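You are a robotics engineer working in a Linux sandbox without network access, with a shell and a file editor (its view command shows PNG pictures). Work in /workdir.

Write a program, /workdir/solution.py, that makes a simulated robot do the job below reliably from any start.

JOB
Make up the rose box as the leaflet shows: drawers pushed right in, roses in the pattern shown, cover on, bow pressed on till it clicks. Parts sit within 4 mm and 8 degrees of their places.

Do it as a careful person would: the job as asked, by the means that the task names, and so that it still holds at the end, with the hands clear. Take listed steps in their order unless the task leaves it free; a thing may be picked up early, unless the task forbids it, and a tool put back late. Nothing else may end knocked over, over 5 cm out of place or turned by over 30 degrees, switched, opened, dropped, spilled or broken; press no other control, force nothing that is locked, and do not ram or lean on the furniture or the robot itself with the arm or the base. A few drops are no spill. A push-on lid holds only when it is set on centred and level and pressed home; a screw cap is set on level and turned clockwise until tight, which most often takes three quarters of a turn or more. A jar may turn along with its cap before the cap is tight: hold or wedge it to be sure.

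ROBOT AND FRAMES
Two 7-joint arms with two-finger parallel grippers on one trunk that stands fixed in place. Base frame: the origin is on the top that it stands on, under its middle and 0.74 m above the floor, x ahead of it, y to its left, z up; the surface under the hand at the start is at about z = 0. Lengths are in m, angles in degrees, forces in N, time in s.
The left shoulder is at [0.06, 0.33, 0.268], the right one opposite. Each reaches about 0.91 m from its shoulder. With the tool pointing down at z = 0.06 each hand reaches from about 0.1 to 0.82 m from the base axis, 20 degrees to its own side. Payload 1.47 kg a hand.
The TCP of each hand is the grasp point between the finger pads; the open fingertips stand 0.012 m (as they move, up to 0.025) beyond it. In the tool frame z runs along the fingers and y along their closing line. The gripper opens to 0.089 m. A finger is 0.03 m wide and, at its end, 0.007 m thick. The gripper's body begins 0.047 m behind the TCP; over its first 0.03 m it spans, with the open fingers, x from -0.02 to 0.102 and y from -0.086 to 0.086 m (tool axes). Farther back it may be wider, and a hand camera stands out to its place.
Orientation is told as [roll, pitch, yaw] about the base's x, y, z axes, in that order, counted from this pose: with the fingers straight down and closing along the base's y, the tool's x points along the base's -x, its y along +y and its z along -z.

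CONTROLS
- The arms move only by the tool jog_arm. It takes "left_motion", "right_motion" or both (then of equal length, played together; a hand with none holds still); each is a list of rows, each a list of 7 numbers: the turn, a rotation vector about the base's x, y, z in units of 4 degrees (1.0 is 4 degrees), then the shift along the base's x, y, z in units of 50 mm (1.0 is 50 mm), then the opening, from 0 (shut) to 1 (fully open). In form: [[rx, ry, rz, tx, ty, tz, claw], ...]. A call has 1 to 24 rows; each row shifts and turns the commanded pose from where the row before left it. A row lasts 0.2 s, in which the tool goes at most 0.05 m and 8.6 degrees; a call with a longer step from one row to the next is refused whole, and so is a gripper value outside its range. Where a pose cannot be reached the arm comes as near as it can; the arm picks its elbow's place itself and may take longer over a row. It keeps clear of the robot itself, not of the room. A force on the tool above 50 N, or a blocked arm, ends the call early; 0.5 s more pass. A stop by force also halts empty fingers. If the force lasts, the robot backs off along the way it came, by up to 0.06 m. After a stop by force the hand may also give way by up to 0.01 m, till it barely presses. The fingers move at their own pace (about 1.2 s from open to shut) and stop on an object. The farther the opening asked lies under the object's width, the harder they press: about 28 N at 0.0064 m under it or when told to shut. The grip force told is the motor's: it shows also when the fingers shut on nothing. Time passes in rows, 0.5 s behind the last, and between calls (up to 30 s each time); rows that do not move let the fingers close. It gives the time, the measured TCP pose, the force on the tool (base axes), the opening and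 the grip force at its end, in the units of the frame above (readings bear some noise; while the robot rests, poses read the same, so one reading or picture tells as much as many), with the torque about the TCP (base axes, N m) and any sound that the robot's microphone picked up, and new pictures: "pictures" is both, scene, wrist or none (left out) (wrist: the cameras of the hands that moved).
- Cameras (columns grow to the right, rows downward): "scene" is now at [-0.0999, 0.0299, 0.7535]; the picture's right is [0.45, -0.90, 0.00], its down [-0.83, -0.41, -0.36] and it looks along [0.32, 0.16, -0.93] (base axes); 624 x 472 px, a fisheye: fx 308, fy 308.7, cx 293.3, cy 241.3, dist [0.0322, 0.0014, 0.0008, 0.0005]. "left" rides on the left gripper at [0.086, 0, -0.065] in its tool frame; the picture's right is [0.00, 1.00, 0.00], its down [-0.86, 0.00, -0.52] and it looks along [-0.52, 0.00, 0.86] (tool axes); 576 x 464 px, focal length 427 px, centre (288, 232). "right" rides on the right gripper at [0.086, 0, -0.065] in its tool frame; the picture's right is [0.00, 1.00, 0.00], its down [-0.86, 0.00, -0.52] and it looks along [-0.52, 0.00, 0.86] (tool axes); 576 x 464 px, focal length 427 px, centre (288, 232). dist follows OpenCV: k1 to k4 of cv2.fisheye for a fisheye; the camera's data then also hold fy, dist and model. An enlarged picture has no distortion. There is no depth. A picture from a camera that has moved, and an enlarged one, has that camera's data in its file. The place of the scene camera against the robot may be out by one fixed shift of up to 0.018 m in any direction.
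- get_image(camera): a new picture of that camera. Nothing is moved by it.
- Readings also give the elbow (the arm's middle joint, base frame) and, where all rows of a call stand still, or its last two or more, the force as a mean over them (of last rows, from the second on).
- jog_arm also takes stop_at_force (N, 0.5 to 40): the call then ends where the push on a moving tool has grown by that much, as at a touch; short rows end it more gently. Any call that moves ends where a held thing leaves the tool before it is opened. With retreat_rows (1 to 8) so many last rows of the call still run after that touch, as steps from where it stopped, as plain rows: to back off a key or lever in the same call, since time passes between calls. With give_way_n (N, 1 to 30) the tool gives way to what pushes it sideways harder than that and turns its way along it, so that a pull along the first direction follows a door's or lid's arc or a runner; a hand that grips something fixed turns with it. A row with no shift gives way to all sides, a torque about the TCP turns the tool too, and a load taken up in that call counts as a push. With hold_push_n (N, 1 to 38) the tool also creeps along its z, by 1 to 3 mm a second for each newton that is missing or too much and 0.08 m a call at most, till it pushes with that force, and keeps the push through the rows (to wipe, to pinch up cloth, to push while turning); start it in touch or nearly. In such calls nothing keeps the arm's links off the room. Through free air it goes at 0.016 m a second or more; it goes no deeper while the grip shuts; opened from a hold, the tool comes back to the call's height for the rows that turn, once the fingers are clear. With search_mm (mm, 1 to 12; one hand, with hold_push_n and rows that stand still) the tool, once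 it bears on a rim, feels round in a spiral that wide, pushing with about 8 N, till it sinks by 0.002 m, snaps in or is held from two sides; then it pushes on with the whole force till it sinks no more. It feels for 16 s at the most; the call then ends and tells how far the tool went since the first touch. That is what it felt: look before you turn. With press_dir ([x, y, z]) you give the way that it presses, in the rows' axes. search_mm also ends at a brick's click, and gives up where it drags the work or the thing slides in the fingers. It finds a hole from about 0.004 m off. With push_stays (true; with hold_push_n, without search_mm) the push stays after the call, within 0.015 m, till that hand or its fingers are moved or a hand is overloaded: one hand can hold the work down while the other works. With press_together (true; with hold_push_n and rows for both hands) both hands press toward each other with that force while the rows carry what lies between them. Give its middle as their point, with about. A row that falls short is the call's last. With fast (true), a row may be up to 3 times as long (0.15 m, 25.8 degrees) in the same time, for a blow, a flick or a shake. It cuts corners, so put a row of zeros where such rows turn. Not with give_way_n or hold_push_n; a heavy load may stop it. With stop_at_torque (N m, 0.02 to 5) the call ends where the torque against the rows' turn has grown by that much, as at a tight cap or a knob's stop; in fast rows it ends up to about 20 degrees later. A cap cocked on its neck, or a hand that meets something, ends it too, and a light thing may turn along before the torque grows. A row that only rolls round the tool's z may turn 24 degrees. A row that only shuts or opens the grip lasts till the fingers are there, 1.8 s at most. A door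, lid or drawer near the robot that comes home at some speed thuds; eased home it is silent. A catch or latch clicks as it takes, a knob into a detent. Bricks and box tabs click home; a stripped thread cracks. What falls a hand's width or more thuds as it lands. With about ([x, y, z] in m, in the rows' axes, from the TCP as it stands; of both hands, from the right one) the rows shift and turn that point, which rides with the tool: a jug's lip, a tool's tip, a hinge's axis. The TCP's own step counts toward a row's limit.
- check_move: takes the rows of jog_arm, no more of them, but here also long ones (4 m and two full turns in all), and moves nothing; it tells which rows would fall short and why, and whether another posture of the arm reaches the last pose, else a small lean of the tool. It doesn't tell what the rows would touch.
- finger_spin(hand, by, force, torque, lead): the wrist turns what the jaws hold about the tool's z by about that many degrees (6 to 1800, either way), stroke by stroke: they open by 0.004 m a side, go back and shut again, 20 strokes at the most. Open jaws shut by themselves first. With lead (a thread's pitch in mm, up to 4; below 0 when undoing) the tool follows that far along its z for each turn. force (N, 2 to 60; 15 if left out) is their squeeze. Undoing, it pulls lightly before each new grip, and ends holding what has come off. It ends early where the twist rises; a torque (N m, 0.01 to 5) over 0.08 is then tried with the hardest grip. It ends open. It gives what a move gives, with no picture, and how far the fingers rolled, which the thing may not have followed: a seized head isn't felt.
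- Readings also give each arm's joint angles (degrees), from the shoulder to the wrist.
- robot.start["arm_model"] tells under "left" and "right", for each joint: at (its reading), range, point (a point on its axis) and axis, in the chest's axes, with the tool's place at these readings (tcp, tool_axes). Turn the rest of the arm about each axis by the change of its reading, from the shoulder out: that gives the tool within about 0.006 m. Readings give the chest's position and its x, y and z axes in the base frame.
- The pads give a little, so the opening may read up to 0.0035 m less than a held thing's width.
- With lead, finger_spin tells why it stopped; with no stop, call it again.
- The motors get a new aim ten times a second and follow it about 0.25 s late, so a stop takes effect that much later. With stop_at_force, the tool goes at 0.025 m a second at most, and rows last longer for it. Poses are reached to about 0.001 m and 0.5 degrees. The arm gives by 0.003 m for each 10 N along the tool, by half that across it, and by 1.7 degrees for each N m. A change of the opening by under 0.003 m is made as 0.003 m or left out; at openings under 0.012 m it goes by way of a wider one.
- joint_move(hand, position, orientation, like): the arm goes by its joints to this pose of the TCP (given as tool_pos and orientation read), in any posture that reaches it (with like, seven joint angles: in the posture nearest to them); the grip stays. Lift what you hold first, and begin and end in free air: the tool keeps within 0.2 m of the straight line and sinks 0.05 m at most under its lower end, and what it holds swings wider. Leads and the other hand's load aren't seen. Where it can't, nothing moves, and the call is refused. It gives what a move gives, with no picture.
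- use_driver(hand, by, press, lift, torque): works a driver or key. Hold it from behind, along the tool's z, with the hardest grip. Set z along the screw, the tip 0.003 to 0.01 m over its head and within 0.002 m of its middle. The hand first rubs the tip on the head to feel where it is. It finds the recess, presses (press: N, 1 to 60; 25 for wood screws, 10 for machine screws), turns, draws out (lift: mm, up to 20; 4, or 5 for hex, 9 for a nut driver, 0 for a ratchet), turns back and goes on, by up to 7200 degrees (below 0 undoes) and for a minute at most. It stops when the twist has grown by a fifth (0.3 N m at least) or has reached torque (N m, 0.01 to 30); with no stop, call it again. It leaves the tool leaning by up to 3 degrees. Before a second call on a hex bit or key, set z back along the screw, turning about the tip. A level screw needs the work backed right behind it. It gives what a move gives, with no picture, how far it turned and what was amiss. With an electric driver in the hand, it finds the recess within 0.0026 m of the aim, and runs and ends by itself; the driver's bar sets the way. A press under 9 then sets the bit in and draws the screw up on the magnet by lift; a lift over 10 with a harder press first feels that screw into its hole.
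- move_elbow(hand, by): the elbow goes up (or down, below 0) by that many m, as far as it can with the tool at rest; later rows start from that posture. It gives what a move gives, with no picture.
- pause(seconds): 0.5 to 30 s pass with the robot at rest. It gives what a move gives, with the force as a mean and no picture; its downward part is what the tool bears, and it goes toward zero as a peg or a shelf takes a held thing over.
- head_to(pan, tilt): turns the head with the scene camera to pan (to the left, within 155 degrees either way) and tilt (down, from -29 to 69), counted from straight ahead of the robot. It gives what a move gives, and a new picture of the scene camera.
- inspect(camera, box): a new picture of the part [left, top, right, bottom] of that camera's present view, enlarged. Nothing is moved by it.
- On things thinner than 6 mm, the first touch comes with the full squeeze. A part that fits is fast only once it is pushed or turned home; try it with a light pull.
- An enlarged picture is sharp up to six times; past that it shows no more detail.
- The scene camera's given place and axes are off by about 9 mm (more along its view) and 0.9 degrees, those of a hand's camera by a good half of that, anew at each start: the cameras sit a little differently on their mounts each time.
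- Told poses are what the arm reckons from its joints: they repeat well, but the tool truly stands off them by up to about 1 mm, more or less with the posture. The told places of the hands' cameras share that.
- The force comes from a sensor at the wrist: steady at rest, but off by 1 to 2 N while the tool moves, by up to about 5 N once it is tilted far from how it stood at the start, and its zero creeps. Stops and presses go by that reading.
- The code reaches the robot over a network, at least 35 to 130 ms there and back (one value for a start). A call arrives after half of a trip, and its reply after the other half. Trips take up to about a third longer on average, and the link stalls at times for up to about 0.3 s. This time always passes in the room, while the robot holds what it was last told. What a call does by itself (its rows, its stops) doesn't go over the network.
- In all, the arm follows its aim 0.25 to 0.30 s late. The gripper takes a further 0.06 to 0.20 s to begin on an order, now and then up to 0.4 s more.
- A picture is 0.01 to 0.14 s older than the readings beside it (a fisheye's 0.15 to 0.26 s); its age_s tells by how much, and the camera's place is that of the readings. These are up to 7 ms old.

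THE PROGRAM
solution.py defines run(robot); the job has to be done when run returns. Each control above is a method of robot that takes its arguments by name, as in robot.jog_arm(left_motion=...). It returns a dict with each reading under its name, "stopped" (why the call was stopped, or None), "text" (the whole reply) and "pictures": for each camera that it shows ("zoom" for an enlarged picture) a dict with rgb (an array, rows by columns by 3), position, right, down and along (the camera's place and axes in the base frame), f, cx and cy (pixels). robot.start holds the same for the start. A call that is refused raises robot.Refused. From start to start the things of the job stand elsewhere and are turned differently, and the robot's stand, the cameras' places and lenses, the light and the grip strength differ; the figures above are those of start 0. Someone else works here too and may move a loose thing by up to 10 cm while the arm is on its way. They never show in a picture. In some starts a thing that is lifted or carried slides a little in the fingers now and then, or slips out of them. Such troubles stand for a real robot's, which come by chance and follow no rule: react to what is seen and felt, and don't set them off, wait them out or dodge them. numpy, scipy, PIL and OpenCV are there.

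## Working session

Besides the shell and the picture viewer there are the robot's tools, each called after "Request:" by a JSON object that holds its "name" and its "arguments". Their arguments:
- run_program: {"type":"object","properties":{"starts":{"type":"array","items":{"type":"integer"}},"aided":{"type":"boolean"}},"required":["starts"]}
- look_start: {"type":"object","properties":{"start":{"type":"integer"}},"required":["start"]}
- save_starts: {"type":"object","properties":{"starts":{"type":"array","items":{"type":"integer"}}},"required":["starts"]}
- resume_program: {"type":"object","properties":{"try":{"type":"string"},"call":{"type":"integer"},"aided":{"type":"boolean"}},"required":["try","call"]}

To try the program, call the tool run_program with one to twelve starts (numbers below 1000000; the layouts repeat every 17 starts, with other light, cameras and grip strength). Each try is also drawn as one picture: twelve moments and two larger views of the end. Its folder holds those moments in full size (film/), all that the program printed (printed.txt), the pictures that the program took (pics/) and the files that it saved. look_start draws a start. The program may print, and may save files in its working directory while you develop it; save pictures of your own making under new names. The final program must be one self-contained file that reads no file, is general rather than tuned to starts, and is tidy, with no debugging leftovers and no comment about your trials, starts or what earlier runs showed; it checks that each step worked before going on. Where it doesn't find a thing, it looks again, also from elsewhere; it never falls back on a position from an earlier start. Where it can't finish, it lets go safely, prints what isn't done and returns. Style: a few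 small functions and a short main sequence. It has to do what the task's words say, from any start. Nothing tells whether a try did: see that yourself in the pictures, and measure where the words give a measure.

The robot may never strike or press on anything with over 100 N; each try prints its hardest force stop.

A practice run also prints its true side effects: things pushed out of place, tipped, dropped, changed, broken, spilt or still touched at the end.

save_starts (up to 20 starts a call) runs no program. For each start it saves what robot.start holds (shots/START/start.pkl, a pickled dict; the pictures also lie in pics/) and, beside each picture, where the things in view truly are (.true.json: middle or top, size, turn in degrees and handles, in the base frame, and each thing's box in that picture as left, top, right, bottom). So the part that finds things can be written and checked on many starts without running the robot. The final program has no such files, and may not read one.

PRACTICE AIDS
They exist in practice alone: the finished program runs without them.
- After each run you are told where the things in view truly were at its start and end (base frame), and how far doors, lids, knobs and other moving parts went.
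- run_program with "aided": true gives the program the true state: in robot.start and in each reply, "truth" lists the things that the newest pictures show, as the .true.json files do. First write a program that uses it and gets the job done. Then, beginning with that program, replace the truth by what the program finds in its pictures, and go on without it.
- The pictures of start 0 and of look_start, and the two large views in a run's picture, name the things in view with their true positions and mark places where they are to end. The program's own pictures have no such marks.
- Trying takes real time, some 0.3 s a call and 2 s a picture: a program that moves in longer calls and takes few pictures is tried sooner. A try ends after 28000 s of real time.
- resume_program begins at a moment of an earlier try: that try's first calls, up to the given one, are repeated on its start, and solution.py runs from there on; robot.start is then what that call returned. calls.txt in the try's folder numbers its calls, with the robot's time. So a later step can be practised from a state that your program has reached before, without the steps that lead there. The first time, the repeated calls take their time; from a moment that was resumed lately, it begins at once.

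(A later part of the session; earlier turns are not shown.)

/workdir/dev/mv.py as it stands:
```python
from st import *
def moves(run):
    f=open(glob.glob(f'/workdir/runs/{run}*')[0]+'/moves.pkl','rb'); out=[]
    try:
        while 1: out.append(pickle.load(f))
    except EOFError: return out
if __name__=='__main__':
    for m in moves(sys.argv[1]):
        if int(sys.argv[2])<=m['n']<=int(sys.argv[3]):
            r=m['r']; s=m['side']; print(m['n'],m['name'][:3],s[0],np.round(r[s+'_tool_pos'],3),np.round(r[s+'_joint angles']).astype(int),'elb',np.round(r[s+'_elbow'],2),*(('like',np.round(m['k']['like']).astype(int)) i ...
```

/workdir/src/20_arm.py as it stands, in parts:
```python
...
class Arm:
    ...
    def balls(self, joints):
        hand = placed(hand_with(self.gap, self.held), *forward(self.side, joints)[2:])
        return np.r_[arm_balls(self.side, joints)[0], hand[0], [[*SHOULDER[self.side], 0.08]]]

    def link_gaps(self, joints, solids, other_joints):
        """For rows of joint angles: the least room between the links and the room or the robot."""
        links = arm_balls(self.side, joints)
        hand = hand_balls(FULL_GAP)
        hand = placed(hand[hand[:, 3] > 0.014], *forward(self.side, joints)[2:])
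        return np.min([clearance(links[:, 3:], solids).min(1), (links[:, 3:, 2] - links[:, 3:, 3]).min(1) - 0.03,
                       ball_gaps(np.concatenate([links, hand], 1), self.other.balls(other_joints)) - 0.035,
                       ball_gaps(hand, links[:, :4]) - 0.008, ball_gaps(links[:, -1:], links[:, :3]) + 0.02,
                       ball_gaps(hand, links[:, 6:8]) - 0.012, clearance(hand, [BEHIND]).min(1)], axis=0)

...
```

```bash
cd /workdir && cat src/40_handling.py src/60_room.py
```

```text
# ---------------------------------------------------------------- taking and putting down

@dataclass
class Grip:
    """How things of a kind are held."""
    point: tuple  # between the fingers' ends, in the thing's axes
    depth: float  # of that point beyond the TCP
    wide: float  # the gap that clears the thing
    tight: float  # the gap that is asked for to hold it
    width: tuple  # least and most of the gap that holds it
    lift: float  # the height that frees it from where it stands
    spins: range  # turns about its own z that leave it the same


GRIPS = {
    "drawer": Grip((0, -0.033, 0.017), 0.016, 0.071, 0.044, (0.05, 0.06), 0.05, range(1)),
    "cover": Grip((0, 0, 0.064), 0.018, 0.04, 0.004, (0.008, 0.018), 0.07, range(0, 360, 180)),
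    "bow": Grip((0, 0, 0.019), 0.018, 0.045, 0.008, (0.013, 0.032), 0.04, range(0, 360, 30)),
    **dict.fromkeys(COLOURS, Grip((0, 0, 0), 0.02, 0.047, 0.0266, (0.0288, 0.039), 0.055, range(0, 360, 15))),
}


def seats_for(thing, seats):
    return [seat for seat in seats if SEATS[seat][0] == thing.kind]


def lean(axes):
    return np.degrees(np.arccos(np.clip(-axes[2, 2], -1, 1)))


def grip_pose(thing, axes):
    grip = GRIPS[thing.kind]
    return thing.place(grip.point) - grip.depth * axes[:, 2], axes


def holds(thing):
    """The ways in which a thing can lie in the hand, each with a cost; the cheapest first."""
    if thing.is_rose:
        nods = (0, -15, 15, -30, 30) if thing.tilt < 10 else range(-170, 171, 10)
        angles = [(0.02 * abs(nod) + 0.6 * (nod > 0), 0, nod) for nod in nods]
    else:
        yaws = {"drawer": (90, -90), "cover": range(0, 180, 30), "bow": [0]}[thing.kind]
        nods = (0, 12, -12, 24, -24) if thing.kind == "drawer" else (0, 14, -14)
        angles = [(0.06 * abs(nod), yaw, nod) for nod, yaw in product(nods, yaws)]
    model = Thing(thing.kind, np.zeros(3))
    return [(cost, model.seen_from(*grip_pose(model, tool_axes(yaw, nod)))) for cost, yaw, nod in sorted(angles)]


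def tool_pose(held, goal):
    """Where the tool is when what it holds is at a goal."""
    axes = goal.axes @ held.axes.T
    return goal.pos - axes @ held.pos, axes


def tool_poses(held, goal, slope=0.2):
    """The same for each spin that leaves the thing as it is, as far as the fingers point down and close about level."""
    poses = (tool_pose(held, replace(goal, axes=goal.axes @ turn("Z", spin))) for spin in GRIPS[goal.kind].spins)
    return [(pos, axes) for pos, axes in poses if lean(axes) < 68 and abs(axes[2, 1]) < slope]


def looking_down(axes):
    """The tool's axes, or upright ones if its camera would look along the table."""
    return axes if axes[2, 0] > -0.1 else tool_axes(heading(-axes[:, 0]))


def take_moves(arm, held, thing):
    grip, moves = GRIPS[thing.kind], []
    target, distance = {"cover": (thing.pos + 0.05 * UP, 0.3), "drawer": (thing.pos + 0.02 * UP, 0.22)}.get(
        thing.kind, (thing.place(grip.point), 0.2))
    skews = (0, 12, -12, 24, -24) if 45 < thing.tilt < 145 else [0]  # a lying rose turns along with the shutting fingers
    for (_, square_axes), skew in product(tool_poses(held, thing, 0.2 + 0.32 * (thing.tilt > 45)), skews):
        pos, axes = grip_pose(thing, turn("Z", skew) @ square_axes)
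        cost = 0.06 * abs(skew) + 0.03 * max(lean(axes) - 45, 0) + 4 * abs(axes[2, 1])
        poses = [aimed(looking_down(axes), target, distance), (pos + 0.04 * UP, axes), (pos, axes)]
        moves.append(Move(arm, poses, cost, grip.wide, lift=grip.lift + 0.04))
    return moves


def can_take(arms, thing, ignore):
    return any(best_move(take_moves(arm, held, thing), ignore) for (_, held), arm in product(holds(thing), arms))


def put_moves(arm, held, goal):
    grip = GRIPS[goal.kind]
    return [Move(arm, [(pos + (grip.lift + 0.04) * UP, axes), (pos + 0.012 * UP, axes), (pos, axes)], 0, grip.wide, held)
            for pos, axes in tool_poses(held, goal)]


@dataclass
class Plan:
    """An arm takes a thing so that it lies in the hand in a way that suits a goal."""
    cost: float
    arm: Arm
    thing: Thing
    held: Thing
    goal: object


def plans(arms, thing, goals, moves_to, ignore=()):
    """Plans to take a thing to one of the goals, where moves_to(arm, held, goal) are the moves that put it there."""
    ignore = [thing, *ignore]
    for (cost, held), arm in product(holds(thing), sorted(arms, key=lambda arm: norm(thing.pos - SHOULDER[arm.side]))):
        taking = best_move(take_moves(arm, held, thing), ignore) if any(moves_to(arm, held, goal) for goal in goals) else None
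        for goal in goals if taking else ():
            putting = best_move(moves_to(arm, held, goal), ignore)
            if putting:
                yield Plan(cost + taking.cost + putting.cost, arm, thing, held, goal)


def good_plan(options, enough=2.2):
    """The first of the plans that is cheap enough, a bar that drops with each one; else the cheapest, or None."""
    best = None
    for count, option in enumerate(options):
        best = option if best is None or option.cost < best.cost else best
        if best.cost < enough + 0.3 * count:
            break
    return best


def hover(plan):
    """Brings the open fingers just above a thing, looking twice on the way; gives the thing as it is seen."""
    arm, thing, table = plan.arm, plan.thing, plan.arm.table
    move = begin(take_moves(arm, plan.held, thing), [thing])
    if not move:
        raise Trouble(f"there is no way to a {NAMES[thing.kind]}")
    arm.set_gap(FULL_GAP)
    seen = sight(table, [arm.view()], thing)
    if seen and seen.kind == thing.kind and norm((seen.pos - thing.pos)[:2]) < 0.015:
        swivel = wrap(seen.yaw - thing.yaw, 180) * (thing.kind == "drawer" or 10 < thing.tilt < 150)
        pos, axes = grip_pose(seen, turn("Z", swivel) @ move.poses[-1][1])
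        arm.go(pos + 0.04 * UP, axes)
        close = search([arm.view()], [replace(seen, kind="peg") if seen.kind == "cover" else seen], 0.02, 0.0012)[0]
        _say('hover', _err(seen), (close.pos - seen.pos).round(4), round(close.score, 2))
        if close.score > 0.2 and norm(close.pos - seen.pos) < 0.008:
            return table.update(thing, seen.moved((close.pos - seen.pos) * (0.5 if axes[2, 0] > -0.3 else 0)))
    raise Trouble(f"a {NAMES[thing.kind]} is not where it was")


def take(plan):
    """Takes a thing and lifts it; tells if it did, as the thing may turn out to lie otherwise."""
    arm, grip, thing = plan.arm, GRIPS[plan.thing.kind], hover(plan)
    pos, axes = grip_pose(thing, arm.axes)
    if thing.axes[:, 2] @ plan.thing.axes[:, 2] < 0.9:
        arm.go(arm.pos + 0.05 * UP)
        return False
    arm.set_gap(grip.wide)
    if arm.feel(pos, axes, force=4, expected=0.004) and arm.pos[2] > pos[2] + 0.004:
        raise Trouble(f"the fingers met something above a {NAMES[thing.kind]}")
    if not grip.width[0] < arm.set_gap(grip.tight) < grip.width[1]:
        arm.set_gap(grip.wide)
        raise Trouble(f"the fingers missed a {NAMES[thing.kind]}")
    arm.table.things.remove(thing)
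    axes = arm.axes.T @ thing.axes
    axes = plan.held.axes if thing.kind == "drawer" else turning(axes[:, 2], axes[:, 2] * [1, 0, 1]) @ axes
    point = (thing.place(grip.point) - arm.pos) @ arm.axes * [1, 0, 1]
    arm.held = replace(thing, pos=point - axes @ grip.point, axes=axes)
    arm.go(arm.pos + grip.lift * UP, step=0.012)
    arm.go(arm.pos + 0.04 * UP)
    return True


def put_down(arm, goal):
    """Sets what the hand holds on the table; tells if the arm found a way there."""
    move = begin(put_moves(arm, arm.held, goal))
    if not move:
        return False
    pos, axes = move.poses[-1]
    if arm.feel(pos - 0.004 * UP, axes) and arm.pos[2] > pos[2] + 0.015:
        arm.table.reserved.append(goal)
        raise Trouble(f"the place for the {NAMES[goal.kind]} is not free")
    arm.release(GRIPS[goal.kind].wide)
    arm.table.things.append(goal)
    arm.go(arm.pos + 0.09 * UP, step=0.015)
    return True


def resting_poses(thing, upright=False):
    """How a thing can rest on the table, at the origin. A rose lies; stood upright, it may fall over."""
    if thing.is_rose:
        return [Thing(thing.kind, HEAD_TO_TIP * UP)] * upright + [
            Thing(thing.kind, 0.02 * UP, turn("ZY", way, 100 if thing.tilt > 120 else 80)) for way in range(0, 360, 45)]
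    yaws = {"drawer": range(0, 360, 45), "cover": (0, 45, 90, 135, thing.yaw), "bow": [0]}[thing.kind]
    return [Thing(thing.kind, np.zeros(3)).turned(yaw) for yaw in yaws]


def spots(table, thing, models, near):
    """Poses for a thing on bare table, well apart from each other; roomy ones near a point first."""
    places = lattice((0.25, 0.6), 0.02) + [0.36, 0.05, 0]
    options = []
    for model in models:
        room = table.free_room(placed(model.balls(), places, np.eye(3)), [thing])
        costs = 4 * norm(places - near) + 50 * (0.04 - room).clip(0) + 3 * (room < 0.008)
        options += [(cost, model.moved(place)) for cost, place in zip(costs[room > 0.003], places[room > 0.003])]
    given = []
    for _, spot in sorted(options, key=lambda option: option[0]):
        if all(norm(spot.pos - other.pos) > 0.07 or abs(spot.axes - other.axes).max() > 0.9 for other in given):
            given.append(spot)
            yield spot


def relays(bench, thing, onward):
    """Plans that take a thing to bare spots; with onward, their costs include taking it from there to its seat."""
    table, arms = bench.table, bench.free_arms
    seats = seats_for(thing, table.box.open_seats(range(len(SEATS))))[:1]
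    for spot in islice(spots(table, thing, resting_poses(thing), at_height(thing.pos + table.box.pos, 0) / 2), 24):
        plan = good_plan(plans(arms, thing, [spot], put_moves))
        rest = plan and onward and good_plan(plans(arms, spot, seats, seat_moves, [thing]), 4)
        if rest or plan and not onward:
            yield replace(plan, cost=plan.cost + (rest.cost if rest else 0))


def set_aside(bench, thing, onward=True, worst=np.inf):
    """Moves a thing to a bare spot; tells if there was a way to, at less than a cost."""
    plan = can_take(bench.free_arms, thing, [thing]) and good_plan(relays(bench, thing, onward), 7 if onward else 4)
    if not plan or plan.cost > worst:
        return False
    _say('set aside', _err(thing), plan.arm.side, plan.goal.pos.round(2), round(plan.cost, 1), round(lean(plan.held.axes * -1)))
    if take(plan) and not put_down(plan.arm, plan.goal):
        unload(plan.arm)
    return True


def unload(arm):
    """Puts what the hand holds on a bare spot."""
    thing = arm.load
    models = [model for model in resting_poses(thing, upright=True) if tool_poses(arm.held, model)]
    if not any(put_down(arm, spot) for spot in islice(spots(arm.table, thing, models, at_height(arm.table.box.pos, 0)), 60)):
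        raise Trouble(f"there is no room to put the {NAMES[thing.kind]} down")


def nudge_moves(table, arms, thing, shift):
    """Moves that bring shut fingers down beside a thing and push it along."""
    way, balls = unit(shift), thing.balls()
    behind = ((balls[:, :3] - thing.pos) @ way - balls[:, 3]).min()
    start = at_height(thing.pos, table.floor(thing.pos) + 0.012) + (behind - 0.024) * way
    for arm, yaw, nod in product(arms, range(0, 360, 90), (0, 15, -15, 30, -30)):
        axes = tool_axes(heading(way) + yaw, nod)
        tips = (start + 0.1 * UP, start, start + shift + 0.012 * way)
        yield Move(arm, [(tip - 0.022 * axes[:, 2], axes) for tip in tips], 0.02 * abs(nod) + 0.5 * (yaw % 180 == 0), 0)


def nudge(table, arms, thing):
    """Pushes a thing that can't be taken toward where it can."""
    balls, solids, options = thing.balls(), table.solids([thing]), []
    for angle, length in product(range(0, 360, 90 if thing.kind == "drawer" else 30), (0.04, 0.08, 0.12)):
        shift = turn("Z", thing.yaw + angle) @ [length, 0, 0]
        way = placed(balls, shift * np.linspace(0, 1, 7)[:, None], np.eye(3))
        gaps, room = clearance(way, solids).min(1), table.free_room(way[-1], [thing])
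        if gaps.min() > min(gaps[0], 0.003) - 0.003 and room > -0.002:
            options.append((8 * length + 40 * (0.05 - room).clip(0), shift))
    shifts = (shift for _, shift in sorted(options, key=lambda option: option[0]))
    shifts = list(islice((shift for shift in shifts if best_move(nudge_moves(table, arms, thing, shift), [thing])), 6))
    if not shifts:
        raise Trouble(f"a {NAMES[thing.kind]} is out of reach")
    shift = next((shift for shift in shifts if can_take(arms, thing.moved(shift), [thing])), shifts[0])
    _say('nudge', _err(thing), shift.round(3), len(shifts))
    move = begin(nudge_moves(table, arms, thing, shift), [thing])
    if move:
        arm, (start, axes), (end, _) = move.arm, *move.poses[1:]
        arm.set_gap(0)
        if not arm.feel(start, axes):
            arm.feel(end, axes, force=6)
            table.update(thing, thing.moved(shift))


# ---------------------------------------------------------------- room for the drawers

def lanes(box):
    """The room that the drawers need in front of the empty slots."""
    return [Thing("lane", box.place([SEATS[seat][1][0], -BOX_HALF[1] - 0.064, 0]), box.axes)
            for seat in box.open_seats(STAGES["drawers"])]


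def drag_moves(arms, box, shift):
    """Moves that set open fingers on the foam and slide the box along the table."""
    top = box.place([0, 0, FOAM_Z + finger_reach(FULL_GAP)])
    return [Move(arm, [(place, tool_axes(yaw)) for place in (top + 0.09 * UP, top, top + shift)])
            for arm, yaw in product(arms, range(0, 360, 30))]


def drag_box(table, arms, goal):
    """Slides the box to a place."""
    table.box_place = table.box.pos if table.box_place is None else table.box_place
    for _ in range(3):
        box = look_at_box(table, arms)
        shift = goal - box.pos
        move = norm(shift) > 0.008 and begin(drag_moves(arms, box, shift), [box])
        if not move:
            return
        arm, (top, axes) = move.arm, move.poses[1]
        arm.set_gap(FULL_GAP)
        arm.go(top + 0.02 * UP, axes)
        if not arm.feel(top - 0.008 * UP) or arm.pos[2] > top[2] + 0.008:
            raise Trouble("the fingers miss the top of the box")
        arm.jog(rows=4, hold_push_n=10)
        arm.jog(arm.pos + shift * (1 + 0.004 / norm(shift)), step=0.006, hold_push_n=10)
        table.update(box, box.moved(shift))
        arm.go(at_height(arm.pos, top[2] + 0.09))


def clearings(table):
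    """Shifts of the box, each with a cost and with the loose things that are then in the way; the cheapest first."""
    box, shifts = table.box, lattice((0.18, 0.18), 0.015)
    front = placed(np.vstack([lane.balls() for lane in lanes(box)]), shifts, np.eye(3))
    body = placed(box.balls()[::2], shifts[:, None] * np.linspace(0.25, 1, 4)[:, None], np.eye(3))
    body, moved = body.reshape(len(shifts), -1, 4), norm(shifts) > 0.001
    costs = 12 * norm(shifts) + 1.0 * moved
    loose = [thing for thing in table.things if thing.kind in NAMES and table.floor(thing.pos) != RACK_Z]
    for balls, counts in ((front, True), (body, moved)):
        costs += np.where(counts & (table.free_room(balls, loose + [box]) < 0.002), np.inf, 0)
    blocks = np.zeros((len(shifts), len(loose)), bool)
    for i, thing in enumerate(loose):
        fingers = [Block(thing.place(GRIPS["drawer"].point), (0.05, 0.01, 0.03), thing.axes)] * (thing.kind == "drawer")
        near = clearance(box.balls(), thing.solids() + fingers).min()
        blocks[:, i] = moved & (clearance(body, thing.solids() + fingers).min(1) < min(0.015, near))
        blocks[:, i] |= (thing.kind != "drawer") & (clearance(front, thing.solids()).min(1) < 0.012)
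        costs += blocks[:, i] * {"cover": 3.0, "drawer": 1.5, "bow": 1.5}.get(thing.kind, 2.0)
    for i in np.argsort(costs)[:np.isfinite(costs).sum()]:
        yield costs[i], shifts[i], [thing for thing, blocking in zip(loose, blocks[i]) if blocking]


def drawer_cost(arm, shift, blockers):
    """What it costs an arm to fit the drawers once the box is shifted and some things are out of the way."""
    table, box = arm.table, arm.table.box
    drawers, moves = table.all("drawer"), []
    if norm(shift) > 0.001:
        moves.append(best_move(drag_moves([arm], box, shift), blockers + [box]))
    shifted = table.update(box, box.moved(shift))
    for seat in box.open_seats(STAGES["drawers"]):
        options = [replace(move, cost=cost) for cost, held in holds(Thing("drawer", MIDDLE))
                   for move in seat_moves(arm, held, seat)]
        moves.append(all(moves) and best_move(options, blockers + drawers))
    table.update(shifted, box)
    far = sum(norm((drawer.pos - SHOULDER[arm.side])[:2]) > 0.72 for drawer in drawers)
    return sum(move.cost - 1 for move in moves) + 2 * far if all(moves) else np.inf


def choose_room(bench):
    """The cheapest shift of the box for the drawers to go in, the things in the way, and the arm for the work."""
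    best, tried = None, []
    bench.table.reserved = []
    for cost, shift, blockers in clearings(bench.table):
        if len(tried) > 30 or (best and best[0] < cost + 1):
            break
        if all(norm(shift - other) > 0.025 for other in tried):
            tried.append(shift)
            for arm in bench.free_arms:
                total = cost + drawer_cost(arm, shift, blockers)
                best = (total, shift, blockers, arm) if total < (best[0] if best else np.inf) else best
    if not best:
        raise Trouble("there is no room for the drawers to go in")
    _say('room', round(best[0], 1), best[1].round(3), _fmt(best[2]), best[3].side, len(tried))
    return best[1:]


def clear_away(bench, thing, helper):
    """Sets a thing aside, or has the helping arm hold it up; tells if there was a way to."""
    lifting = not helper.held and good_plan(plans([helper], thing, [thing], put_moves))
    if not (lifting and thing.is_rose) and set_aside(bench, thing, onward=False):
        return True
    if lifting:
        take(lifting)
    return bool(lifting)


def make_room(bench):
    """Takes things out of the way and shifts the box, so that the drawers can go in."""
    (shift, blockers, worker), box = choose_room(bench), bench.table.box
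    bench.table.reserved = [box.moved(share * shift) for share in (0, 0.5, 1)] + lanes(box.moved(shift))
    blockers.sort(key=lambda thing: thing.kind not in ("drawer", "bow"))
    while blockers:
        cleared = next((thing for thing in blockers if clear_away(bench, thing, worker.other)), None)
        if not cleared:
            work_free(bench, blockers[0])
        blockers.remove(cleared)
    if norm(shift) > 0.001:
        drag_box(bench.table, [worker], box.pos + shift)


def work_free(bench, thing):
    """Slides the box away from a thing that can't be taken, or pushes the thing; all has to be looked at anew then."""
    table, box, arms = bench.table, bench.table.box, bench.free_arms
    table.reserved = []
    beside = lanes(box) and clearance(thing.balls(), box.solids()).min() < 0.05
    for shift in sorted(lattice((0.06, 0.06), 0.02), key=norm)[1:] if beside else ():
        shifted = table.update(box, box.moved(shift))
        helps = table.free_room(shifted.balls(), [shifted]) > 0.002 and can_take(arms, thing, [thing])
        table.update(shifted, box)
        if helps:
            drag_box(table, arms, shifted.pos + 0.005 * unit(shift))
            break
    else:
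        nudge(table, arms, thing)
    raise Trouble(f"a {NAMES[thing.kind]} had to be worked free")


def restore_room(bench):
    """Slides the box back to where it stood, if the way is free."""
    table = bench.table
    table.reserved = []
    if table.box_place is not None:
        shift = table.box_place - table.box.pos
        way = placed(table.box.balls(), shift * np.linspace(0.25, 1, 4)[:, None], np.eye(3))
        free = np.cumprod(clearance(way, table.solids([table.box])).min(1) > 0.002).sum() / 4
        if free * norm(shift) > 0.025:
            drag_box(table, bench.free_arms, table.box.pos + free * shift)
        table.box_place = None
```

```bash
cd /workdir && cat src/50_fitting.py
```

```text
# ---------------------------------------------------------------- fitting the parts

LANE, LET_GO = 0.107, 0.041  # how far out of its seat a drawer is set down, and let go


def seat_moves(arm, held, seat):
    """Moves that show the box to the hand's camera and then bring the held part to its seat."""
    box, moves = arm.table.box, []
    part, out = box.seat(seat), -box.axes[:, 1]
    for pos, axes in tool_poses(held, part):
        upright = tool_axes(heading(-axes[:, 0]))
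        if part.kind == "drawer":
            sighting = aimed(upright, box.place([SEATS[seat][1][0], 0, FOAM_Z]), 0.3, 20)
            way = [pos + LANE * out + 0.08 * UP, pos + LANE * out, pos + LET_GO * out]
        elif part.is_rose:
            sighting, way = aimed(upright, box.place(HOLES[seat]), 0.21, 18), [pos + 0.04 * UP, pos]
        elif part.kind == "cover":
            sighting, way = aimed(axes, box.place([0, 0, FOAM_Z]), 0.3, 20), [pos + 0.07 * UP, pos]
        else:
            sighting, way = aimed(upright, part.pos + 0.02 * UP, 0.2, 14), [pos + 0.04 * UP, pos]
        if lean(axes) < 47:
            moves.append(Move(arm, [sighting] + [(place, axes) for place in way], 0,
                              0.042 if part.is_rose else GRIPS[part.kind].wide, held))
    return moves


def look_at_box(table, arms, yaws=range(0, 360, 30)):
    return track_box(table, look(look_moves(arms, table.box.place([0, 0, FOAM_Z]), 0.25, yaws=yaws)))[0]


def check_box(arm, view):
    """The box as it is known, if a picture that is half hidden by a large part shows it still there."""
    box = arm.table.box
    seen = refine([view], Thing("veiled box", box.pos, box.axes) if arm.held.kind == "cover" else box, 0.12)
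    off = norm(seen.place(HOLES) - box.place(HOLES)).mean()
    _say('check_box', round(off, 4), round(seen.score, 2))
    if off > 0.01:
        arm.table.update(box, replace(box, pos=seen.pos, axes=seen.axes))
        raise Trouble("the box is not where it was")
    return box


def note_drawer(table, arms, seat, knob):
    """Looks at the box, and notes by how much a drawer whose knob ends at a point stands out of its seat."""
    box = look_at_box(table, arms)
    across, along, _ = box.seat(seat).local(knob) + [0, DRAWER_HALF[1] + KNOB, 0]
    _say('drawer out', round(-along, 4), round(across, 4))
    box.ajar[seat] = -along
    if abs(across) > 0.015 or -along > 0.09:
        box.filled.remove(seat)
        del box.ajar[seat]
        raise Trouble("a drawer has missed its slot")


def set_level(arm, pos, axes):
    """Stands the held drawer on the table; if it has tipped in the fingers, it is let down and gripped anew."""
    arm.feel(pos - 0.009 * UP, axes)
    if not -0.007 < arm.pos[2] - pos[2] < 0.02:
        raise Trouble("the drawer does not come down on the table")
    if arm.pos[2] > pos[2] + 0.002:
        _say('regrip', round(arm.pos[2] - pos[2], 4))
        held = arm.held
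        arm.release(0.064)
        arm.go(pos, axes)
        arm.held = held
        arm.set_gap(GRIPS["drawer"].tight)


def fit_drawer(arm, seat, axes):
    """Slides the held drawer half way into its slot."""
    box = check_box(arm, arm.view())
    home, axes = tool_pose(arm.held, box.seat(seat))
    out = -box.axes[:, 1]
    arm.go(home + LANE * out + 0.08 * UP, axes)
    set_level(arm, at_height(home + LANE * out, home[2] - SLOT_Z), axes)
    home = at_height(home, arm.pos[2] + SLOT_Z + 0.001)
    arm.go(home + LANE * out, axes)
    if arm.feel(home + LET_GO * out, axes, force=8):
        arm.feel(home + LANE * out, axes, force=8)
        raise Trouble("the drawer jams")
    box.filled.add(seat)
    box.ajar[seat] = LET_GO
    drawer = arm.release(0.067)
    arm.go(arm.pos + 0.11 * UP, step=0.015)
    arm.set_gap(FULL_GAP)
    note_drawer(arm.table, [arm], seat, drawer.place([0, -DRAWER_HALF[1] - KNOB, 0]))


def push_moves(arms, box, seat):
    """Moves that bring shut fingers down behind the knob of a drawer and push it home."""
    out = -box.axes[:, 1]
    end = at_height(box.seat(seat).place([0, -DRAWER_HALF[1] - KNOB - FINGER_HALF, 0]), 0.012)
    start = end + (box.ajar[seat] + 0.012) * out
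    for arm, side, nod in product(arms, (90, -90), (0, 12, -12, 24, -24)):
        axes = tool_axes(box.yaw + side, nod)
        yield Move(arm, [(tip - 0.022 * axes[:, 2], axes) for tip in (start + 0.12 * UP, start, end)], 0.05 * abs(nod), 0)


def push_drawer(table, arms, seat):
    """Pushes a drawer by its knob until the box slides along with it."""
    for attempt in range(3):
        move = begin(push_moves(arms, table.box, seat))
        if not move:
            raise Trouble("there is no way to push a drawer in")
        arm, out, (above, axes), (start, _), (end, _) = move.arm, -table.box.axes[:, 1], *move.poses
        arm.set_gap(0)
        arm.go(start + 0.075 * UP, axes)
        if arm.feel(start, axes):
            raise Trouble("something stands behind a drawer")
        arm.feel(end - 0.006 * out, axes, force=10, step=0.004)
        knob = arm.pos + 0.022 * axes[:, 2] - FINGER_HALF * out
        arm.go(arm.pos + 0.015 * out, step=0.01)
        arm.go(at_height(arm.pos, above[2]))
        arm.set_gap(FULL_GAP)
        note_drawer(table, [arm], seat, knob)
        if table.box.ajar[seat] < 0.0025 + 0.0005 * attempt:
            del table.box.ajar[seat]
            return
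    raise Trouble("a drawer does not go right in")


def aim_rose(arm, tip, axes):
    """Notes where the held rose's stem ends, and gives the tool's axes, near these, that stand it upright."""
    stem = unit(arm.held.pos - tip)
    arm.held = replace(arm.held, pos=tip + HEAD_TO_TIP * stem, axes=turning(arm.held.axes[:, 2], stem) @ arm.held.axes)
    spin = Rotation.from_matrix(turning(axes @ stem, UP)).as_rotvec()
    return Rotation.from_rotvec(spin * ramp(np.degrees(norm(spin)), 3, 8)).as_matrix() @ axes


def plant_rose(arm, seat, axes):
    """Sticks the held rose into its hole; where its stem meets the foam, the height tells how to aim better."""
    table, sighting = arm.table, (arm.pos, arm.axes)
    view = arm.view()
    known = table.box
    box, holes = track_box(table, view)
    if norm(box.pos - known.pos) > 0.015:
        raise Trouble("the box has been moved")
    hole = at_height(holes.get(seat, box.place(HOLES[seat])), FOAM_Z)
    seen = find_stem_tip(view, arm.load)
    tip = (seen - arm.pos) @ arm.axes if seen is not None else arm.held.place([0, 0, -HEAD_TO_TIP])
    _say('tip', (tip * 1000).round(1), (arm.held.place([0, 0, -HEAD_TO_TIP]) * 1000).round(1), seen is not None, seat in holes, len(holes), _held(arm))
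    axes = aim_rose(arm, tip, axes)
    for offset in ((0, 0), (0, 0), (-3, 0), (3, 0), (0, 3), (0, -3)):
        above = hole - axes @ (tip + np.r_[offset, 0] / 1000)
        arm.go(above + 0.012 * UP, axes)
        arm.feel(above - (STEM + 0.004) * UP, axes)
        depth = above[2] - arm.pos[2]
        _say('depth', round(depth, 4), arm.readings[arm.side + '_ft_force'])
        if depth > 0.015:
            break
        ray = tip - CAMERA_PLACE
        tip = tip + ray * np.clip(depth - 0.001, -0.01, 0.01) / (axes @ ray)[2]
        arm.go(arm.pos + (0.01 + max(depth, 0)) * UP)
    else:
        raise Trouble("a rose does not find its hole")
    box.filled.add(seat)
    arm.release(0.042)
    arm.go(arm.pos + 0.04 * UP, step=0.01)
    arm.go(*sighting)
    foam = arm.view().sample("foam", square(box.seat(seat).pos, 5, 0.002)).mean()
    _say('planted', round(foam, 2))
    if foam > 0.4:
        box.filled.remove(seat)
        raise Trouble("a rose does not stand in its hole")


def nest_cover(arm, goal, corner):
    """Lowers one corner of the held cover beside the foam, draws it against the foam, and lets the rest down."""
    signs = np.r_[corner, 0]
    point = signs * np.r_[FOAM_HALF, 0]

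    def pose(out, height, tilt):
        axes = goal.axes @ turn("XY", -3.2 * tilt * signs[1], 2.5 * tilt * signs[0])
        place = goal.place(point + out * signs) + height * UP - axes @ point
        return tool_pose(arm.held, replace(goal, pos=place, axes=axes))

    for step in ((0.003, 0.014, 1), (0.003, 0.002, 1), (-0.004, 0.002, 1), (-0.003, 0.003, 0), (-0.003, -0.005, 0)):
        arm.feel(*pose(*step), force=5, step=0.004)
        _say('nest', step, (arm.pos - pose(*step)[0]).round(4))
    return goal.moved(-0.003 * goal.axes @ signs)


def put_cover(arm, seat, axes):
    """Puts the held cover on, and feels with the open fingers whether its top is as low as it should be."""
    view, grip = arm.view(), GRIPS["cover"]
    box = check_box(arm, view)
    guesses = [arm.load.turned(angle).moved(-sag * UP)
               for angle, sag in product(np.arange(-10, 10.1, 0.5), (-0.0015, 0, 0.0015, 0.003, 0.0045, 0.006))]
    seen = search([View(arm.camera, view.picture)], guesses, 0.001, 0.0012)[0]
    _say('cover in hand', _err(seen), _err(arm.load), _held(arm))
    if seen.score > 0.06:
        arm.held = seen.seen_from(arm.pos, arm.axes)
    goal = max((box.seat(seat), box.seat(seat).turned(180)), key=lambda goal: goal.axes[:, 0] @ arm.load.axes[:, 0])
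    arm.go(*tool_pose(arm.held, goal.moved(0.06 * UP)))
    for corner in ((1, 1), (-1, -1), (1, -1)):
        goal = nest_cover(arm, goal, corner)
        cover = arm.release(grip.wide)
        arm.feel(arm.pos - 0.016 * UP, force=5)
        top = arm.lowest()
        _say('cover top', round(top, 4))
        if top < goal.pos[2] + COVER_Z + 0.002:
            arm.table.update(box, box.moved(goal.pos - box.seat(seat).pos)).filled.add(seat)
            return arm.go(arm.pos + 0.09 * UP, step=0.015)
        arm.go(arm.pos + 0.004 * UP)
        arm.set_gap(grip.tight)
        arm.held = replace(cover, pos=at_height(cover.pos, top - COVER_Z)).seen_from(arm.pos, arm.axes)
        arm.feel(arm.pos + 0.015 * UP, force=10)
    raise Trouble("the cover does not go down")


def press_home(arm, **options):
    """Presses down harder and harder; tells whether something clicked."""
    for force in (20, 30, 38):
        arm.jog(rows=8, hold_push_n=force, press_dir=[0, 0, -1], **options)
        _say('press', force, arm.pos, arm.readings[arm.side + '_ft_force'])
        if "snap" in arm.readings["text"] or "click" in arm.readings["text"]:
            return True
    return False


def put_bow(arm, seat, axes):
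    """Feels the held bow onto the cover's peg and presses it till it clicks, with the shut fingers if need be."""
    box, view = arm.table.box, arm.view()
    peg = refine([view], Thing("peg", box.seat(COVER).pos), 0.02)
    seen = peg if peg.score > 0.5 else refine([view], box.seat(COVER), 0.02)
    shift = seen.pos - box.seat(COVER).pos
    _say('peg', shift.round(4), peg.score, _held(arm))
    if seen.score < 0.1 or norm(shift) > 0.01:
        raise Trouble("the box is not where it was")
    pos = box.seat(seat).pos + shift / 2 - axes @ arm.held.pos
    arm.go(pos + 0.03 * UP, axes)
    arm.feel(pos - 0.004 * UP, axes)
    _say('bow', (arm.pos - pos).round(4), arm.readings[arm.side + '_ft_force'])
    clicked = press_home(arm, search_mm=6)
    _say('bow', (arm.pos - pos).round(4), arm.readings[arm.side + '_ft_force'])
    if not clicked and arm.pos[2] > pos[2] + 0.01:
        raise Trouble("the bow does not find its peg")
    bow = arm.release(GRIPS["bow"].wide)
    arm.go(arm.pos + 0.04 * UP, step=0.015)
    if not clicked:
        arm.set_gap(0)
        arm.go(at_height(bow.pos, arm.pos[2]), tool_axes(heading(-axes[:, 0])))
        clicked = arm.feel(arm.pos - 0.04 * UP) and press_home(arm)
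    if not clicked:
        raise Trouble("the bow does not click")
    box.filled.add(seat)
    arm.go(arm.pos + 0.05 * UP, step=0.015)


FITTERS = {"drawer": fit_drawer, "cover": put_cover, "bow": put_bow, **dict.fromkeys(COLOURS, plant_rose)}
```

```bash
cd /workdir && sed -i 's/self.other.balls(other_joints)) - 0.035/self.other.balls(other_joints)) - 0.03/; s/\[\[\*SHOULDER\[self.side\], 0.08\]\]\]/[[*SHOULDER[self.side], 0.075]]]/' src/20_arm.py && python3 dev/build.py --abort && cat dev/build.py && cat dev/k9.py && ls runs | tail -8 && cat dev/lg.sh
```

```text
2215 lines
"""build.py [--final] [--resume pkl] [--only code] [--trace a,b]"""
import argparse,glob
p=argparse.ArgumentParser(); p.add_argument('--final',action='store_true'); p.add_argument('--resume',default=''); p.add_argument('--only',default=''); p.add_argument('--trace',default=''); p.add_argument('--abort',action='store_true')
a=p.parse_args()
src=''.join(open(f).read() for f in sorted(glob.glob('/workdir/src/*.py')))
if a.final: src=''.join(l for l in src.splitlines(True) if not l.lstrip().startswith('_say(')); assert '_say' not in src and '_err' not in src
if not a.final:
    import os
    if a.only.endswith('.py'): a.only=open(a.only).read()
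    src+=f"\n_RESUME={(os.path.abspath(a.resume) if a.resume else '')!r}; _ONLY={a.only!r}; _ABORT={a.abort}; _TRACE={[t for t in a.trace.split(',') if t]!r}\n"+open('/workdir/dev/harness.py').read()
open('/workdir/solution.py','w').write(src); compile(src,'solution.py','exec'); print(len(src.split('\n')),'lines')
"""dry run of make_room + fetch decisions"""
from k1 import *
import time,faulthandler,os
faulthandler.dump_traceback_later(int(os.environ.get("T",250)),exit=True)
def rest(b):
    for a in b.arms:
        a.choose_home(); j=a.home.postures[0]; pos,ax=[p[0] for p in P.forward(a.side,j)[2:]]
        a.readings.update({a.side+'_joint angles':j,a.side+'_tool_pos':pos,a.side+'_orientation':P.Rotation.from_matrix(ax@P.tool_axes(0)).as_euler('xyz',degrees=True)})
def f(t): return f'{t.kind}({t.pos[0]:.2f},{t.pos[1]:.2f} t{t.tilt:.0f} y{t.yaw:.0f})'
P._err=f; P._fmt=lambda l:[f(t) for t in l]
def say(*a):
    if a[0]=='plan' and a[4]<3.5: return
    print('  ',*a)
P._say=say
def take(plan):
    plan.arm.table.things.remove(plan.thing); plan.arm.held=plan.held; return True
def put_down(arm,goal):
    if not P.best_move(P.put_moves(arm,arm.held,goal)): return False
    arm.held=None; arm.table.things.append(goal if goal.tilt<95 else P.replace(goal,axes=goal.axes@P.turn('Y',-15))); return True
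def drag_box(table,arms,goal): table.box_place=table.box.pos if table.box_place is None else table.box_place; print('   drag',(goal-table.box.pos).round(3)); table.update(table.box,table.box.moved(goal-table.box.pos))
def fit(arm,seats):
    for s in P.seats_for(arm.held,seats):
        if P.best_move(P.seat_moves(arm,arm.held,s)): arm.table.box.filled.add(s); arm.held=None; return True
    return False
real_begin=P.begin
def begin(moves,ignore=()):
    m=P.best_move(moves,ignore); t=ignore[0]; print('   nudge by',m.arm.side,round(m.cost,1)); d=m.poses[2][0]-m.poses[1][0]
    m.arm.table.update(t,t.moved(d-0.012*P.unit(d)))
P.take,P.put_down,P.drag_box,P.fit,P.begin=take,put_down,drag_box,fit,begin
P.look_at_box=lambda *a:None; P.survey=lambda b:None
def dry(b):
    for k in range(5):
        try: P.assemble(b); print('   DONE'); return
        except P.Trouble as t: print('   TROUBLE',t)
if __name__=='__main__':
    for run,b,v in scenes():
        if any(a in run for a in sys.argv[1:]):
            t0=time.time(); print(run); P.locate_leaflet(b.table,v); b.table.find_walls(v); b.table.known[:]=b.table.clutter[:]=False; b.table.map_clutter([v]); rest(b); dry(b); print('  ',round(time.time()-t0),'s')
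029_start0
029_start4
029_start6
029_start9
030_start4
030_start6
030_start7
030_start8
#!/bin/bash
# lg.sh RUN from to [pattern to drop]
awk -F'[][ ]' -v a=${2:-0} -v b=${3:-99999} '$2>=a && $2<=b' /workdir/runs/$1*/log.txt | grep -v "${4:-REFUSED\|drawers at\|restore_room\| tip \| depth \| nest }" | cut -c1-175
```

Request:
{"name": "run_program", "arguments": {"starts": [4,6,7,8], "aided": true}}

```text
start 4: the program ran to its end; ended at 970 s after 554 calls; force stops 0; side effects: none; picture: runs/031_start4/film.png
truly, at the start (base frame, m): rose box middle [0.319, 0.126, 0.037], turned -98.0 degrees; soap drawer middle [0.459, 0.078, 0.015], turned 178.0 degrees; soap drawer middle [0.517, -0.13, 0.015], turned 159.0 degrees; soap rose middle [0.464, 0.407, 0.038], turned -91.0 degrees; soap rose middle [0.464, 0.349, 0.038], turned -91.0 degrees; soap rose middle [0.463, 0.291, 0.038], turned -91.0 degrees; soap rose middle [0.472, 0.472, 0.031], turned -3.0 degrees; soap rose middle [0.406, 0.35, 0.038], turned -91.0 degrees; soap rose middle [0.405, 0.292, 0.038], turned -91.0 degrees; soap rose middle [0.346, 0.474, 0.031], turned 82.0 degrees; soap rose middle [0.348, 0.35, 0.038], turned -91.0 degrees; soap rose middle [0.347, 0.292, 0.038], turned -91.0 degrees; soap rose middle [0.153, 0.176, 0.031], turned -2.0 degrees; clear cover middle [0.309, -0.101, 0.037], turned -5.0 degrees; dotted bow middle [0.48, 0.215, 0.015], turned -90.0 degrees; rose carrier middle [0.377, 0.35, 0.017], turned -91.0 degrees
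truly, at the end (base frame, m): rose box middle [0.319, 0.13, 0.037], turned -97.0 degrees; soap drawer middle [0.287, 0.185, 0.019], turned -97.0 degrees; soap drawer middle [0.275, 0.086, 0.019], turned -97.0 degrees; soap rose middle [0.272, 0.161, 0.078], turned -142.0 degrees; soap rose middle [0.309, 0.056, 0.078], turned -97.0 degrees; soap rose middle [0.26, 0.062, 0.078], turned -97.0 degrees; soap rose middle [0.359, 0.05, 0.078], turned -10.0 degrees; soap rose middle [0.327, 0.205, 0.078], turned -96.0 degrees; soap rose middle [0.278, 0.211, 0.078], turned -111.0 degrees; soap rose middle [0.378, 0.198, 0.078], turned 74.0 degrees; soap rose middle [0.372, 0.149, 0.078], turned -97.0 degrees; soap rose middle [0.321, 0.155, 0.078], turned -36.0 degrees; soap rose middle [0.316, 0.106, 0.078], turned -149.0 degrees; soap rose middle [0.265, 0.112, 0.078], turned 84.0 degrees; soap rose middle [0.365, 0.099, 0.078], turned 23.0 degrees; clear cover middle [0.319, 0.13, 0.103], turned -97.0 degrees
Looking again: a drawer had to be worked free.
The rose box is made up.
[554] END real 1127s cpu 219s

start 6: the program ran to its end; ended at 1690 s after 959 calls; force stops 0; side effects: rb drawer0 broken; picture: runs/031_start6/film.png
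truly, at the start (base frame, m): rose box middle [0.256, -0.053, 0.037], turned -93.0 degrees; soap drawer middle [0.43, -0.129, 0.015], turned -170.0 degrees; soap drawer middle [0.607, -0.296, 0.015], turned 141.0 degrees; soap rose middle [0.529, 0.236, 0.034], turned 149.0 degrees; soap rose middle [0.436, 0.163, 0.038], turned -87.0 degrees; soap rose middle [0.439, 0.105, 0.038], turned -87.0 degrees; soap rose middle [0.482, 0.311, 0.031], turned -17.0 degrees; soap rose middle [0.378, 0.16, 0.038], turned -87.0 degrees; soap rose middle [0.381, 0.103, 0.038], turned -87.0 degrees; soap rose middle [0.308, 0.4, 0.016], turned 3.0 degrees; soap rose middle [0.32, 0.158, 0.038], turned -87.0 degrees; soap rose middle [0.323, 0.1, 0.038], turned -87.0 degrees; soap rose middle [0.117, 0.226, 0.031], turned 178.0 degrees; soap rose middle [0.262, 0.155, 0.038], turned -87.0 degrees; soap rose middle [0.265, 0.097, 0.038], turned -87.0 degrees; clear cover middle [0.291, -0.309, 0.037], turned -1.0 degrees
truly, at the end (base frame, m): rose box middle [0.258, -0.053, 0.037], turned -96.0 degrees; soap drawer middle [0.225, -0.001, 0.019], turned -96.0 degrees; soap drawer middle [0.215, -0.098, 0.019], turned -96.0 degrees; soap rose middle [0.454, 0.286, 0.031], turned 156.0 degrees; soap rose middle [0.206, -0.072, 0.078], turned -78.0 degrees; soap rose middle [0.2, -0.123, 0.078], turned -109.0 degrees; soap rose middle [0.299, -0.133, 0.078], turned -21.0 degrees; soap rose middle [0.249, -0.127, 0.078], turned -109.0 degrees; soap rose middle [0.216, 0.026, 0.078], turned -154.0 degrees; soap rose middle [0.315, 0.016, 0.078], turned -11.0 degrees; soap rose middle [0.265, 0.022, 0.078], turned -77.0 degrees; soap rose middle [0.26, -0.028, 0.078], turned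 -153.0 degrees; soap rose middle [0.255, -0.078, 0.078], turned -20.0 degrees; soap rose middle [0.309, -0.033, 0.078], turned -109.0 degrees; soap rose middle [0.305, -0.083, 0.078], turned -92.0 degrees; clear cover middle [0.291, -0.309, 0.037], turned -1.0 degrees
Looking again: a red rose is not where it was.
Looking again: a red rose had to be worked free.
Looking again: no red rose is to be seen.
Looking again: no red rose is to be seen.
Looking again: no red rose is to be seen.
Looking again: no red rose is to be seen.
Looking again: no red rose is to be seen.
Looking again: no red rose is to be seen.
Looking again: no red rose is to be seen.
Looking again: no red rose is to be seen.
Looking again: no red rose is to be seen.
Looking again: no red rose is to be seen.
Not done: front row, cover, bow.
[959] END real 1751s cpu 377s

start 7: the program ran to its end; ended at 151 s after 118 calls; force stops 7, the hardest at 113 N; side effects: none; picture: runs/031_start7/film.png
truly, at the start (base frame, m): rose box middle [0.296, 0.344, 0.037], turned 11.0 degrees; soap drawer middle [0.486, 0.244, 0.015], turned 170.0 degrees; soap drawer middle [0.426, 0.084, 0.015], turned -174.0 degrees; soap rose middle [0.422, 0.611, 0.038], turned -90.0 degrees; soap rose middle [0.422, 0.553, 0.038], turned -90.0 degrees; soap rose middle [0.422, 0.495, 0.038], turned -90.0 degrees; soap rose middle [0.364, 0.553, 0.038], turned -90.0 degrees; soap rose middle [0.364, 0.495, 0.038], turned -90.0 degrees; soap rose middle [0.306, 0.611, 0.038], turned -90.0 degrees; soap rose middle [0.306, 0.553, 0.038], turned -90.0 degrees; soap rose middle [0.306, 0.495, 0.038], turned -90.0 degrees; soap rose middle [0.272, 0.693, 0.031], turned 118.0 degrees; clear cover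 middle [0.225, 0.108, 0.037], turned -9.0 degrees; dotted bow middle [0.475, 0.384, 0.015], turned -105.0 degrees; rose tester bottle middle [0.361, -0.046, 0.037], turned -90.0 degrees; lilac tester bottle middle [0.315, -0.046, 0.037], turned -90.0 degrees
truly, at the end (base frame, m): rose box middle [0.296, 0.344, 0.037], turned 11.0 degrees; soap drawer middle [0.486, 0.244, 0.015], turned 170.0 degrees; soap drawer middle [0.426, 0.084, 0.015], turned -174.0 degrees; soap rose middle [0.422, 0.611, 0.038], turned -90.0 degrees; soap rose middle [0.422, 0.553, 0.038], turned -90.0 degrees; soap rose middle [0.422, 0.495, 0.038], turned -90.0 degrees; soap rose middle [0.417, 0.69, 0.031], turned 8.0 degrees; soap rose middle [0.364, 0.553, 0.038], turned -90.0 degrees; soap rose middle [0.364, 0.495, 0.038], turned -90.0 degrees; soap rose middle [0.306, 0.611, 0.038], turned -90.0 degrees; soap rose middle [0.306, 0.553, 0.038], turned -90.0 degrees; soap rose middle [0.306, 0.495, 0.038], turned -90.0 degrees; soap rose middle [0.272, 0.693, 0.031], turned 118.0 degrees; soap rose middle [0.087, 0.515, 0.031], turned -1.0 degrees; soap rose middle [0.064, 0.439, 0.031], turned 16.0 degrees; clear cover middle [0.225, 0.108, 0.037], turned -9.0 degrees
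[27]    text: stopped (left hand): the force on the tool passed its limit at 82 N (the readings are from after the stop); the commanded pose is now the measured one
Looking again: the left arm was held up.
[40]    text: stopped (left hand): the force on the tool passed its limit at 86 N (the readings are from after the stop); the commanded pose is now the measured one
Looking again: the left arm was held up.
[53]    text: stopped (left hand): the force on the tool passed its limit at 113 N (the readings are from after the stop); the commanded pose is now the measured one
Looking again: the left arm was held up.
[66]    text: stopped (left hand): the force on the tool passed its limit at 56 N (the readings are from after the stop); the commanded pose is now the measured one
Looking again: the left arm was held up.
[79]    text: stopped (left hand): the force on the tool passed its limit at 83 N (the readings are from after the stop); the commanded pose is now the measured one
Looking again: the left arm was held up.
[92]    text: stopped (left hand): the force on the tool passed its limit at 93 N (the readings are from after the stop); the commanded pose is now the measured one
Looking again: the left arm was held up.
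[105]    text: stopped (left hand): the force on the tool passed its limit at 97 N (the readings are from after the stop); the commanded pose is now the measured one
Looking again: the left arm was held up.
[118]    text: the left wrist leant on something, up to 156 N
[118] END real 135s cpu 16s

start 8: the program ran to its end; ended at 817 s after 496 calls; force stops 0; side effects: rb cover on the floor; picture: runs/031_start8/film.png
truly, at the start (base frame, m): rose box middle [0.278, 0.307, 0.037], turned 7.0 degrees; soap drawer middle [0.419, 0.111, 0.015], turned 175.0 degrees; soap drawer middle [0.498, 0.081, 0.015], turned -180.0 degrees; soap rose middle [0.493, 0.61, 0.031], turned 123.0 degrees; soap rose middle [0.422, 0.553, 0.038], turned -90.0 degrees; soap rose middle [0.422, 0.318, 0.016], turned 118.0 degrees; soap rose middle [0.364, 0.611, 0.038], turned -90.0 degrees; soap rose middle [0.364, 0.553, 0.038], turned -90.0 degrees; soap rose middle [0.364, 0.495, 0.038], turned -90.0 degrees; soap rose middle [0.281, 0.713, 0.031], turned 172.0 degrees; soap rose middle [0.306, 0.553, 0.038], turned -90.0 degrees; soap rose middle [0.306, 0.495, 0.038], turned -90.0 degrees; soap rose middle [0.248, 0.553, 0.038], turned -90.0 degrees; clear cover middle [0.242, 0.102, 0.037], turned -5.0 degrees; dotted bow middle [0.467, 0.305, 0.015], turned 161.0 degrees; rose tester bottle middle [0.361, -0.046, 0.037], turned -90.0 degrees
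truly, at the end (base frame, m): rose box middle [0.268, 0.315, 0.037], turned 5.0 degrees; soap drawer middle [0.321, 0.283, 0.019], turned 5.0 degrees; soap drawer middle [0.222, 0.274, 0.019], turned 5.0 degrees; soap rose middle [0.293, 0.318, 0.078], turned 73.0 degrees; soap rose middle [0.296, 0.268, 0.078], turned -115.0 degrees; soap rose middle [0.289, 0.367, 0.078], turned 128.0 degrees; soap rose middle [0.338, 0.371, 0.078], turned -131.0 degrees; soap rose middle [0.193, 0.31, 0.078], turned -27.0 degrees; soap rose middle [0.198, 0.259, 0.078], turned -25.0 degrees; soap rose middle [0.248, 0.264, 0.078], turned 57.0 degrees; soap rose middle [0.239, 0.363, 0.078], turned -105.0 degrees; soap rose middle [0.243, 0.313, 0.078], turned -161.0 degrees; soap rose middle [0.189, 0.359, 0.078], turned -31.0 degrees; soap rose middle [0.342, 0.322, 0.078], turned -122.0 degrees; soap rose middle [0.347, 0.272, 0.078], turned -100.0 degrees; clear cover middle [-0.168, -0.155, 0.054], turned 0.0 degrees
Looking again: a drawer is not where it was.
Looking again: a white rose is not where it was.
[496]    text: the right upper arm leant on something, up to 13 N
[496] END real 854s cpu 93s
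```

```bash
cd /workdir && dev/lg.sh 031_start7 0 45 "xxxx" | head -40; python3 dev/mv.py 031_start7 14 28 | cut -c1-220
```

```text
[27 46s]    text: stopped (left hand): the force on the tool passed its limit at 82 N (the readings are from after the stop); the commanded pose is now the measured one
[27 46s] TROUBLE the left arm was held up | swing:989 < <genexpr>:1034 < travel:1034 < begin:1076
[40 65s]    text: stopped (left hand): the force on the tool passed its limit at 86 N (the readings are from after the stop); the commanded pose is now the measured one
[40 65s] TROUBLE the left arm was held up | swing:989 < <genexpr>:1034 < travel:1034 < begin:1076
15 joi r [0.434 0.093 0.317] [35 17 12 82  6 80 16] elb [ 0.16 -0.24  0.53] like [38 17  8 82  7 81 15] 
16 joi r [ 0.415 -0.535  0.41 ] [  -2  -12  -24   99   -5   92 -130] elb [ 0.04 -0.35  0.56] like [   1  -13  -26   99   -5   93 -130] 
17 joi l [0.295 0.378 0.225] [ -34  -35   -1  150   23   83 -130] elb [-0.05  0.26  0.54] like [ -36  -35    1  150   24   84 -132] 
19 joi l [0.3   0.242 0.208] [  1 -45  21 155   9  70 -81] elb [-0.11  0.32  0.51] like [ -1 -46  23 155  10  70 -82] 
21 joi l [0.258 0.439 0.209] [-36 -51   0 160   8  72  78] elb [-0.1   0.22  0.49] like [-36 -51   0 160   7  73  78] 
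23 joi l [0.185 0.763 0.312] [-65 -16  -2 124 -20  61  62] elb [0.05 0.3  0.56] like [-65 -16  -1 124 -20  60  62] 
25 joi l [0.087 0.471 0.312] [-62 -53   1 143 -10 108 147] elb [-0.03  0.15  0.49] like [-61 -53   1 143 -10 108 148] 
27 joi l [0.415 0.822 0.327] [-48  15  -2  86 -14  67  54] elb [0.14 0.43 0.54] like [-45  21  -4  82 -14  62  46] STOP
28 joi l [0.06 0.74 0.41] [-65 -12 -21  99  -4  92 -86] elb [0.04 0.32 0.56] like [-65 -12 -21  99  -4  92 -86] 
```

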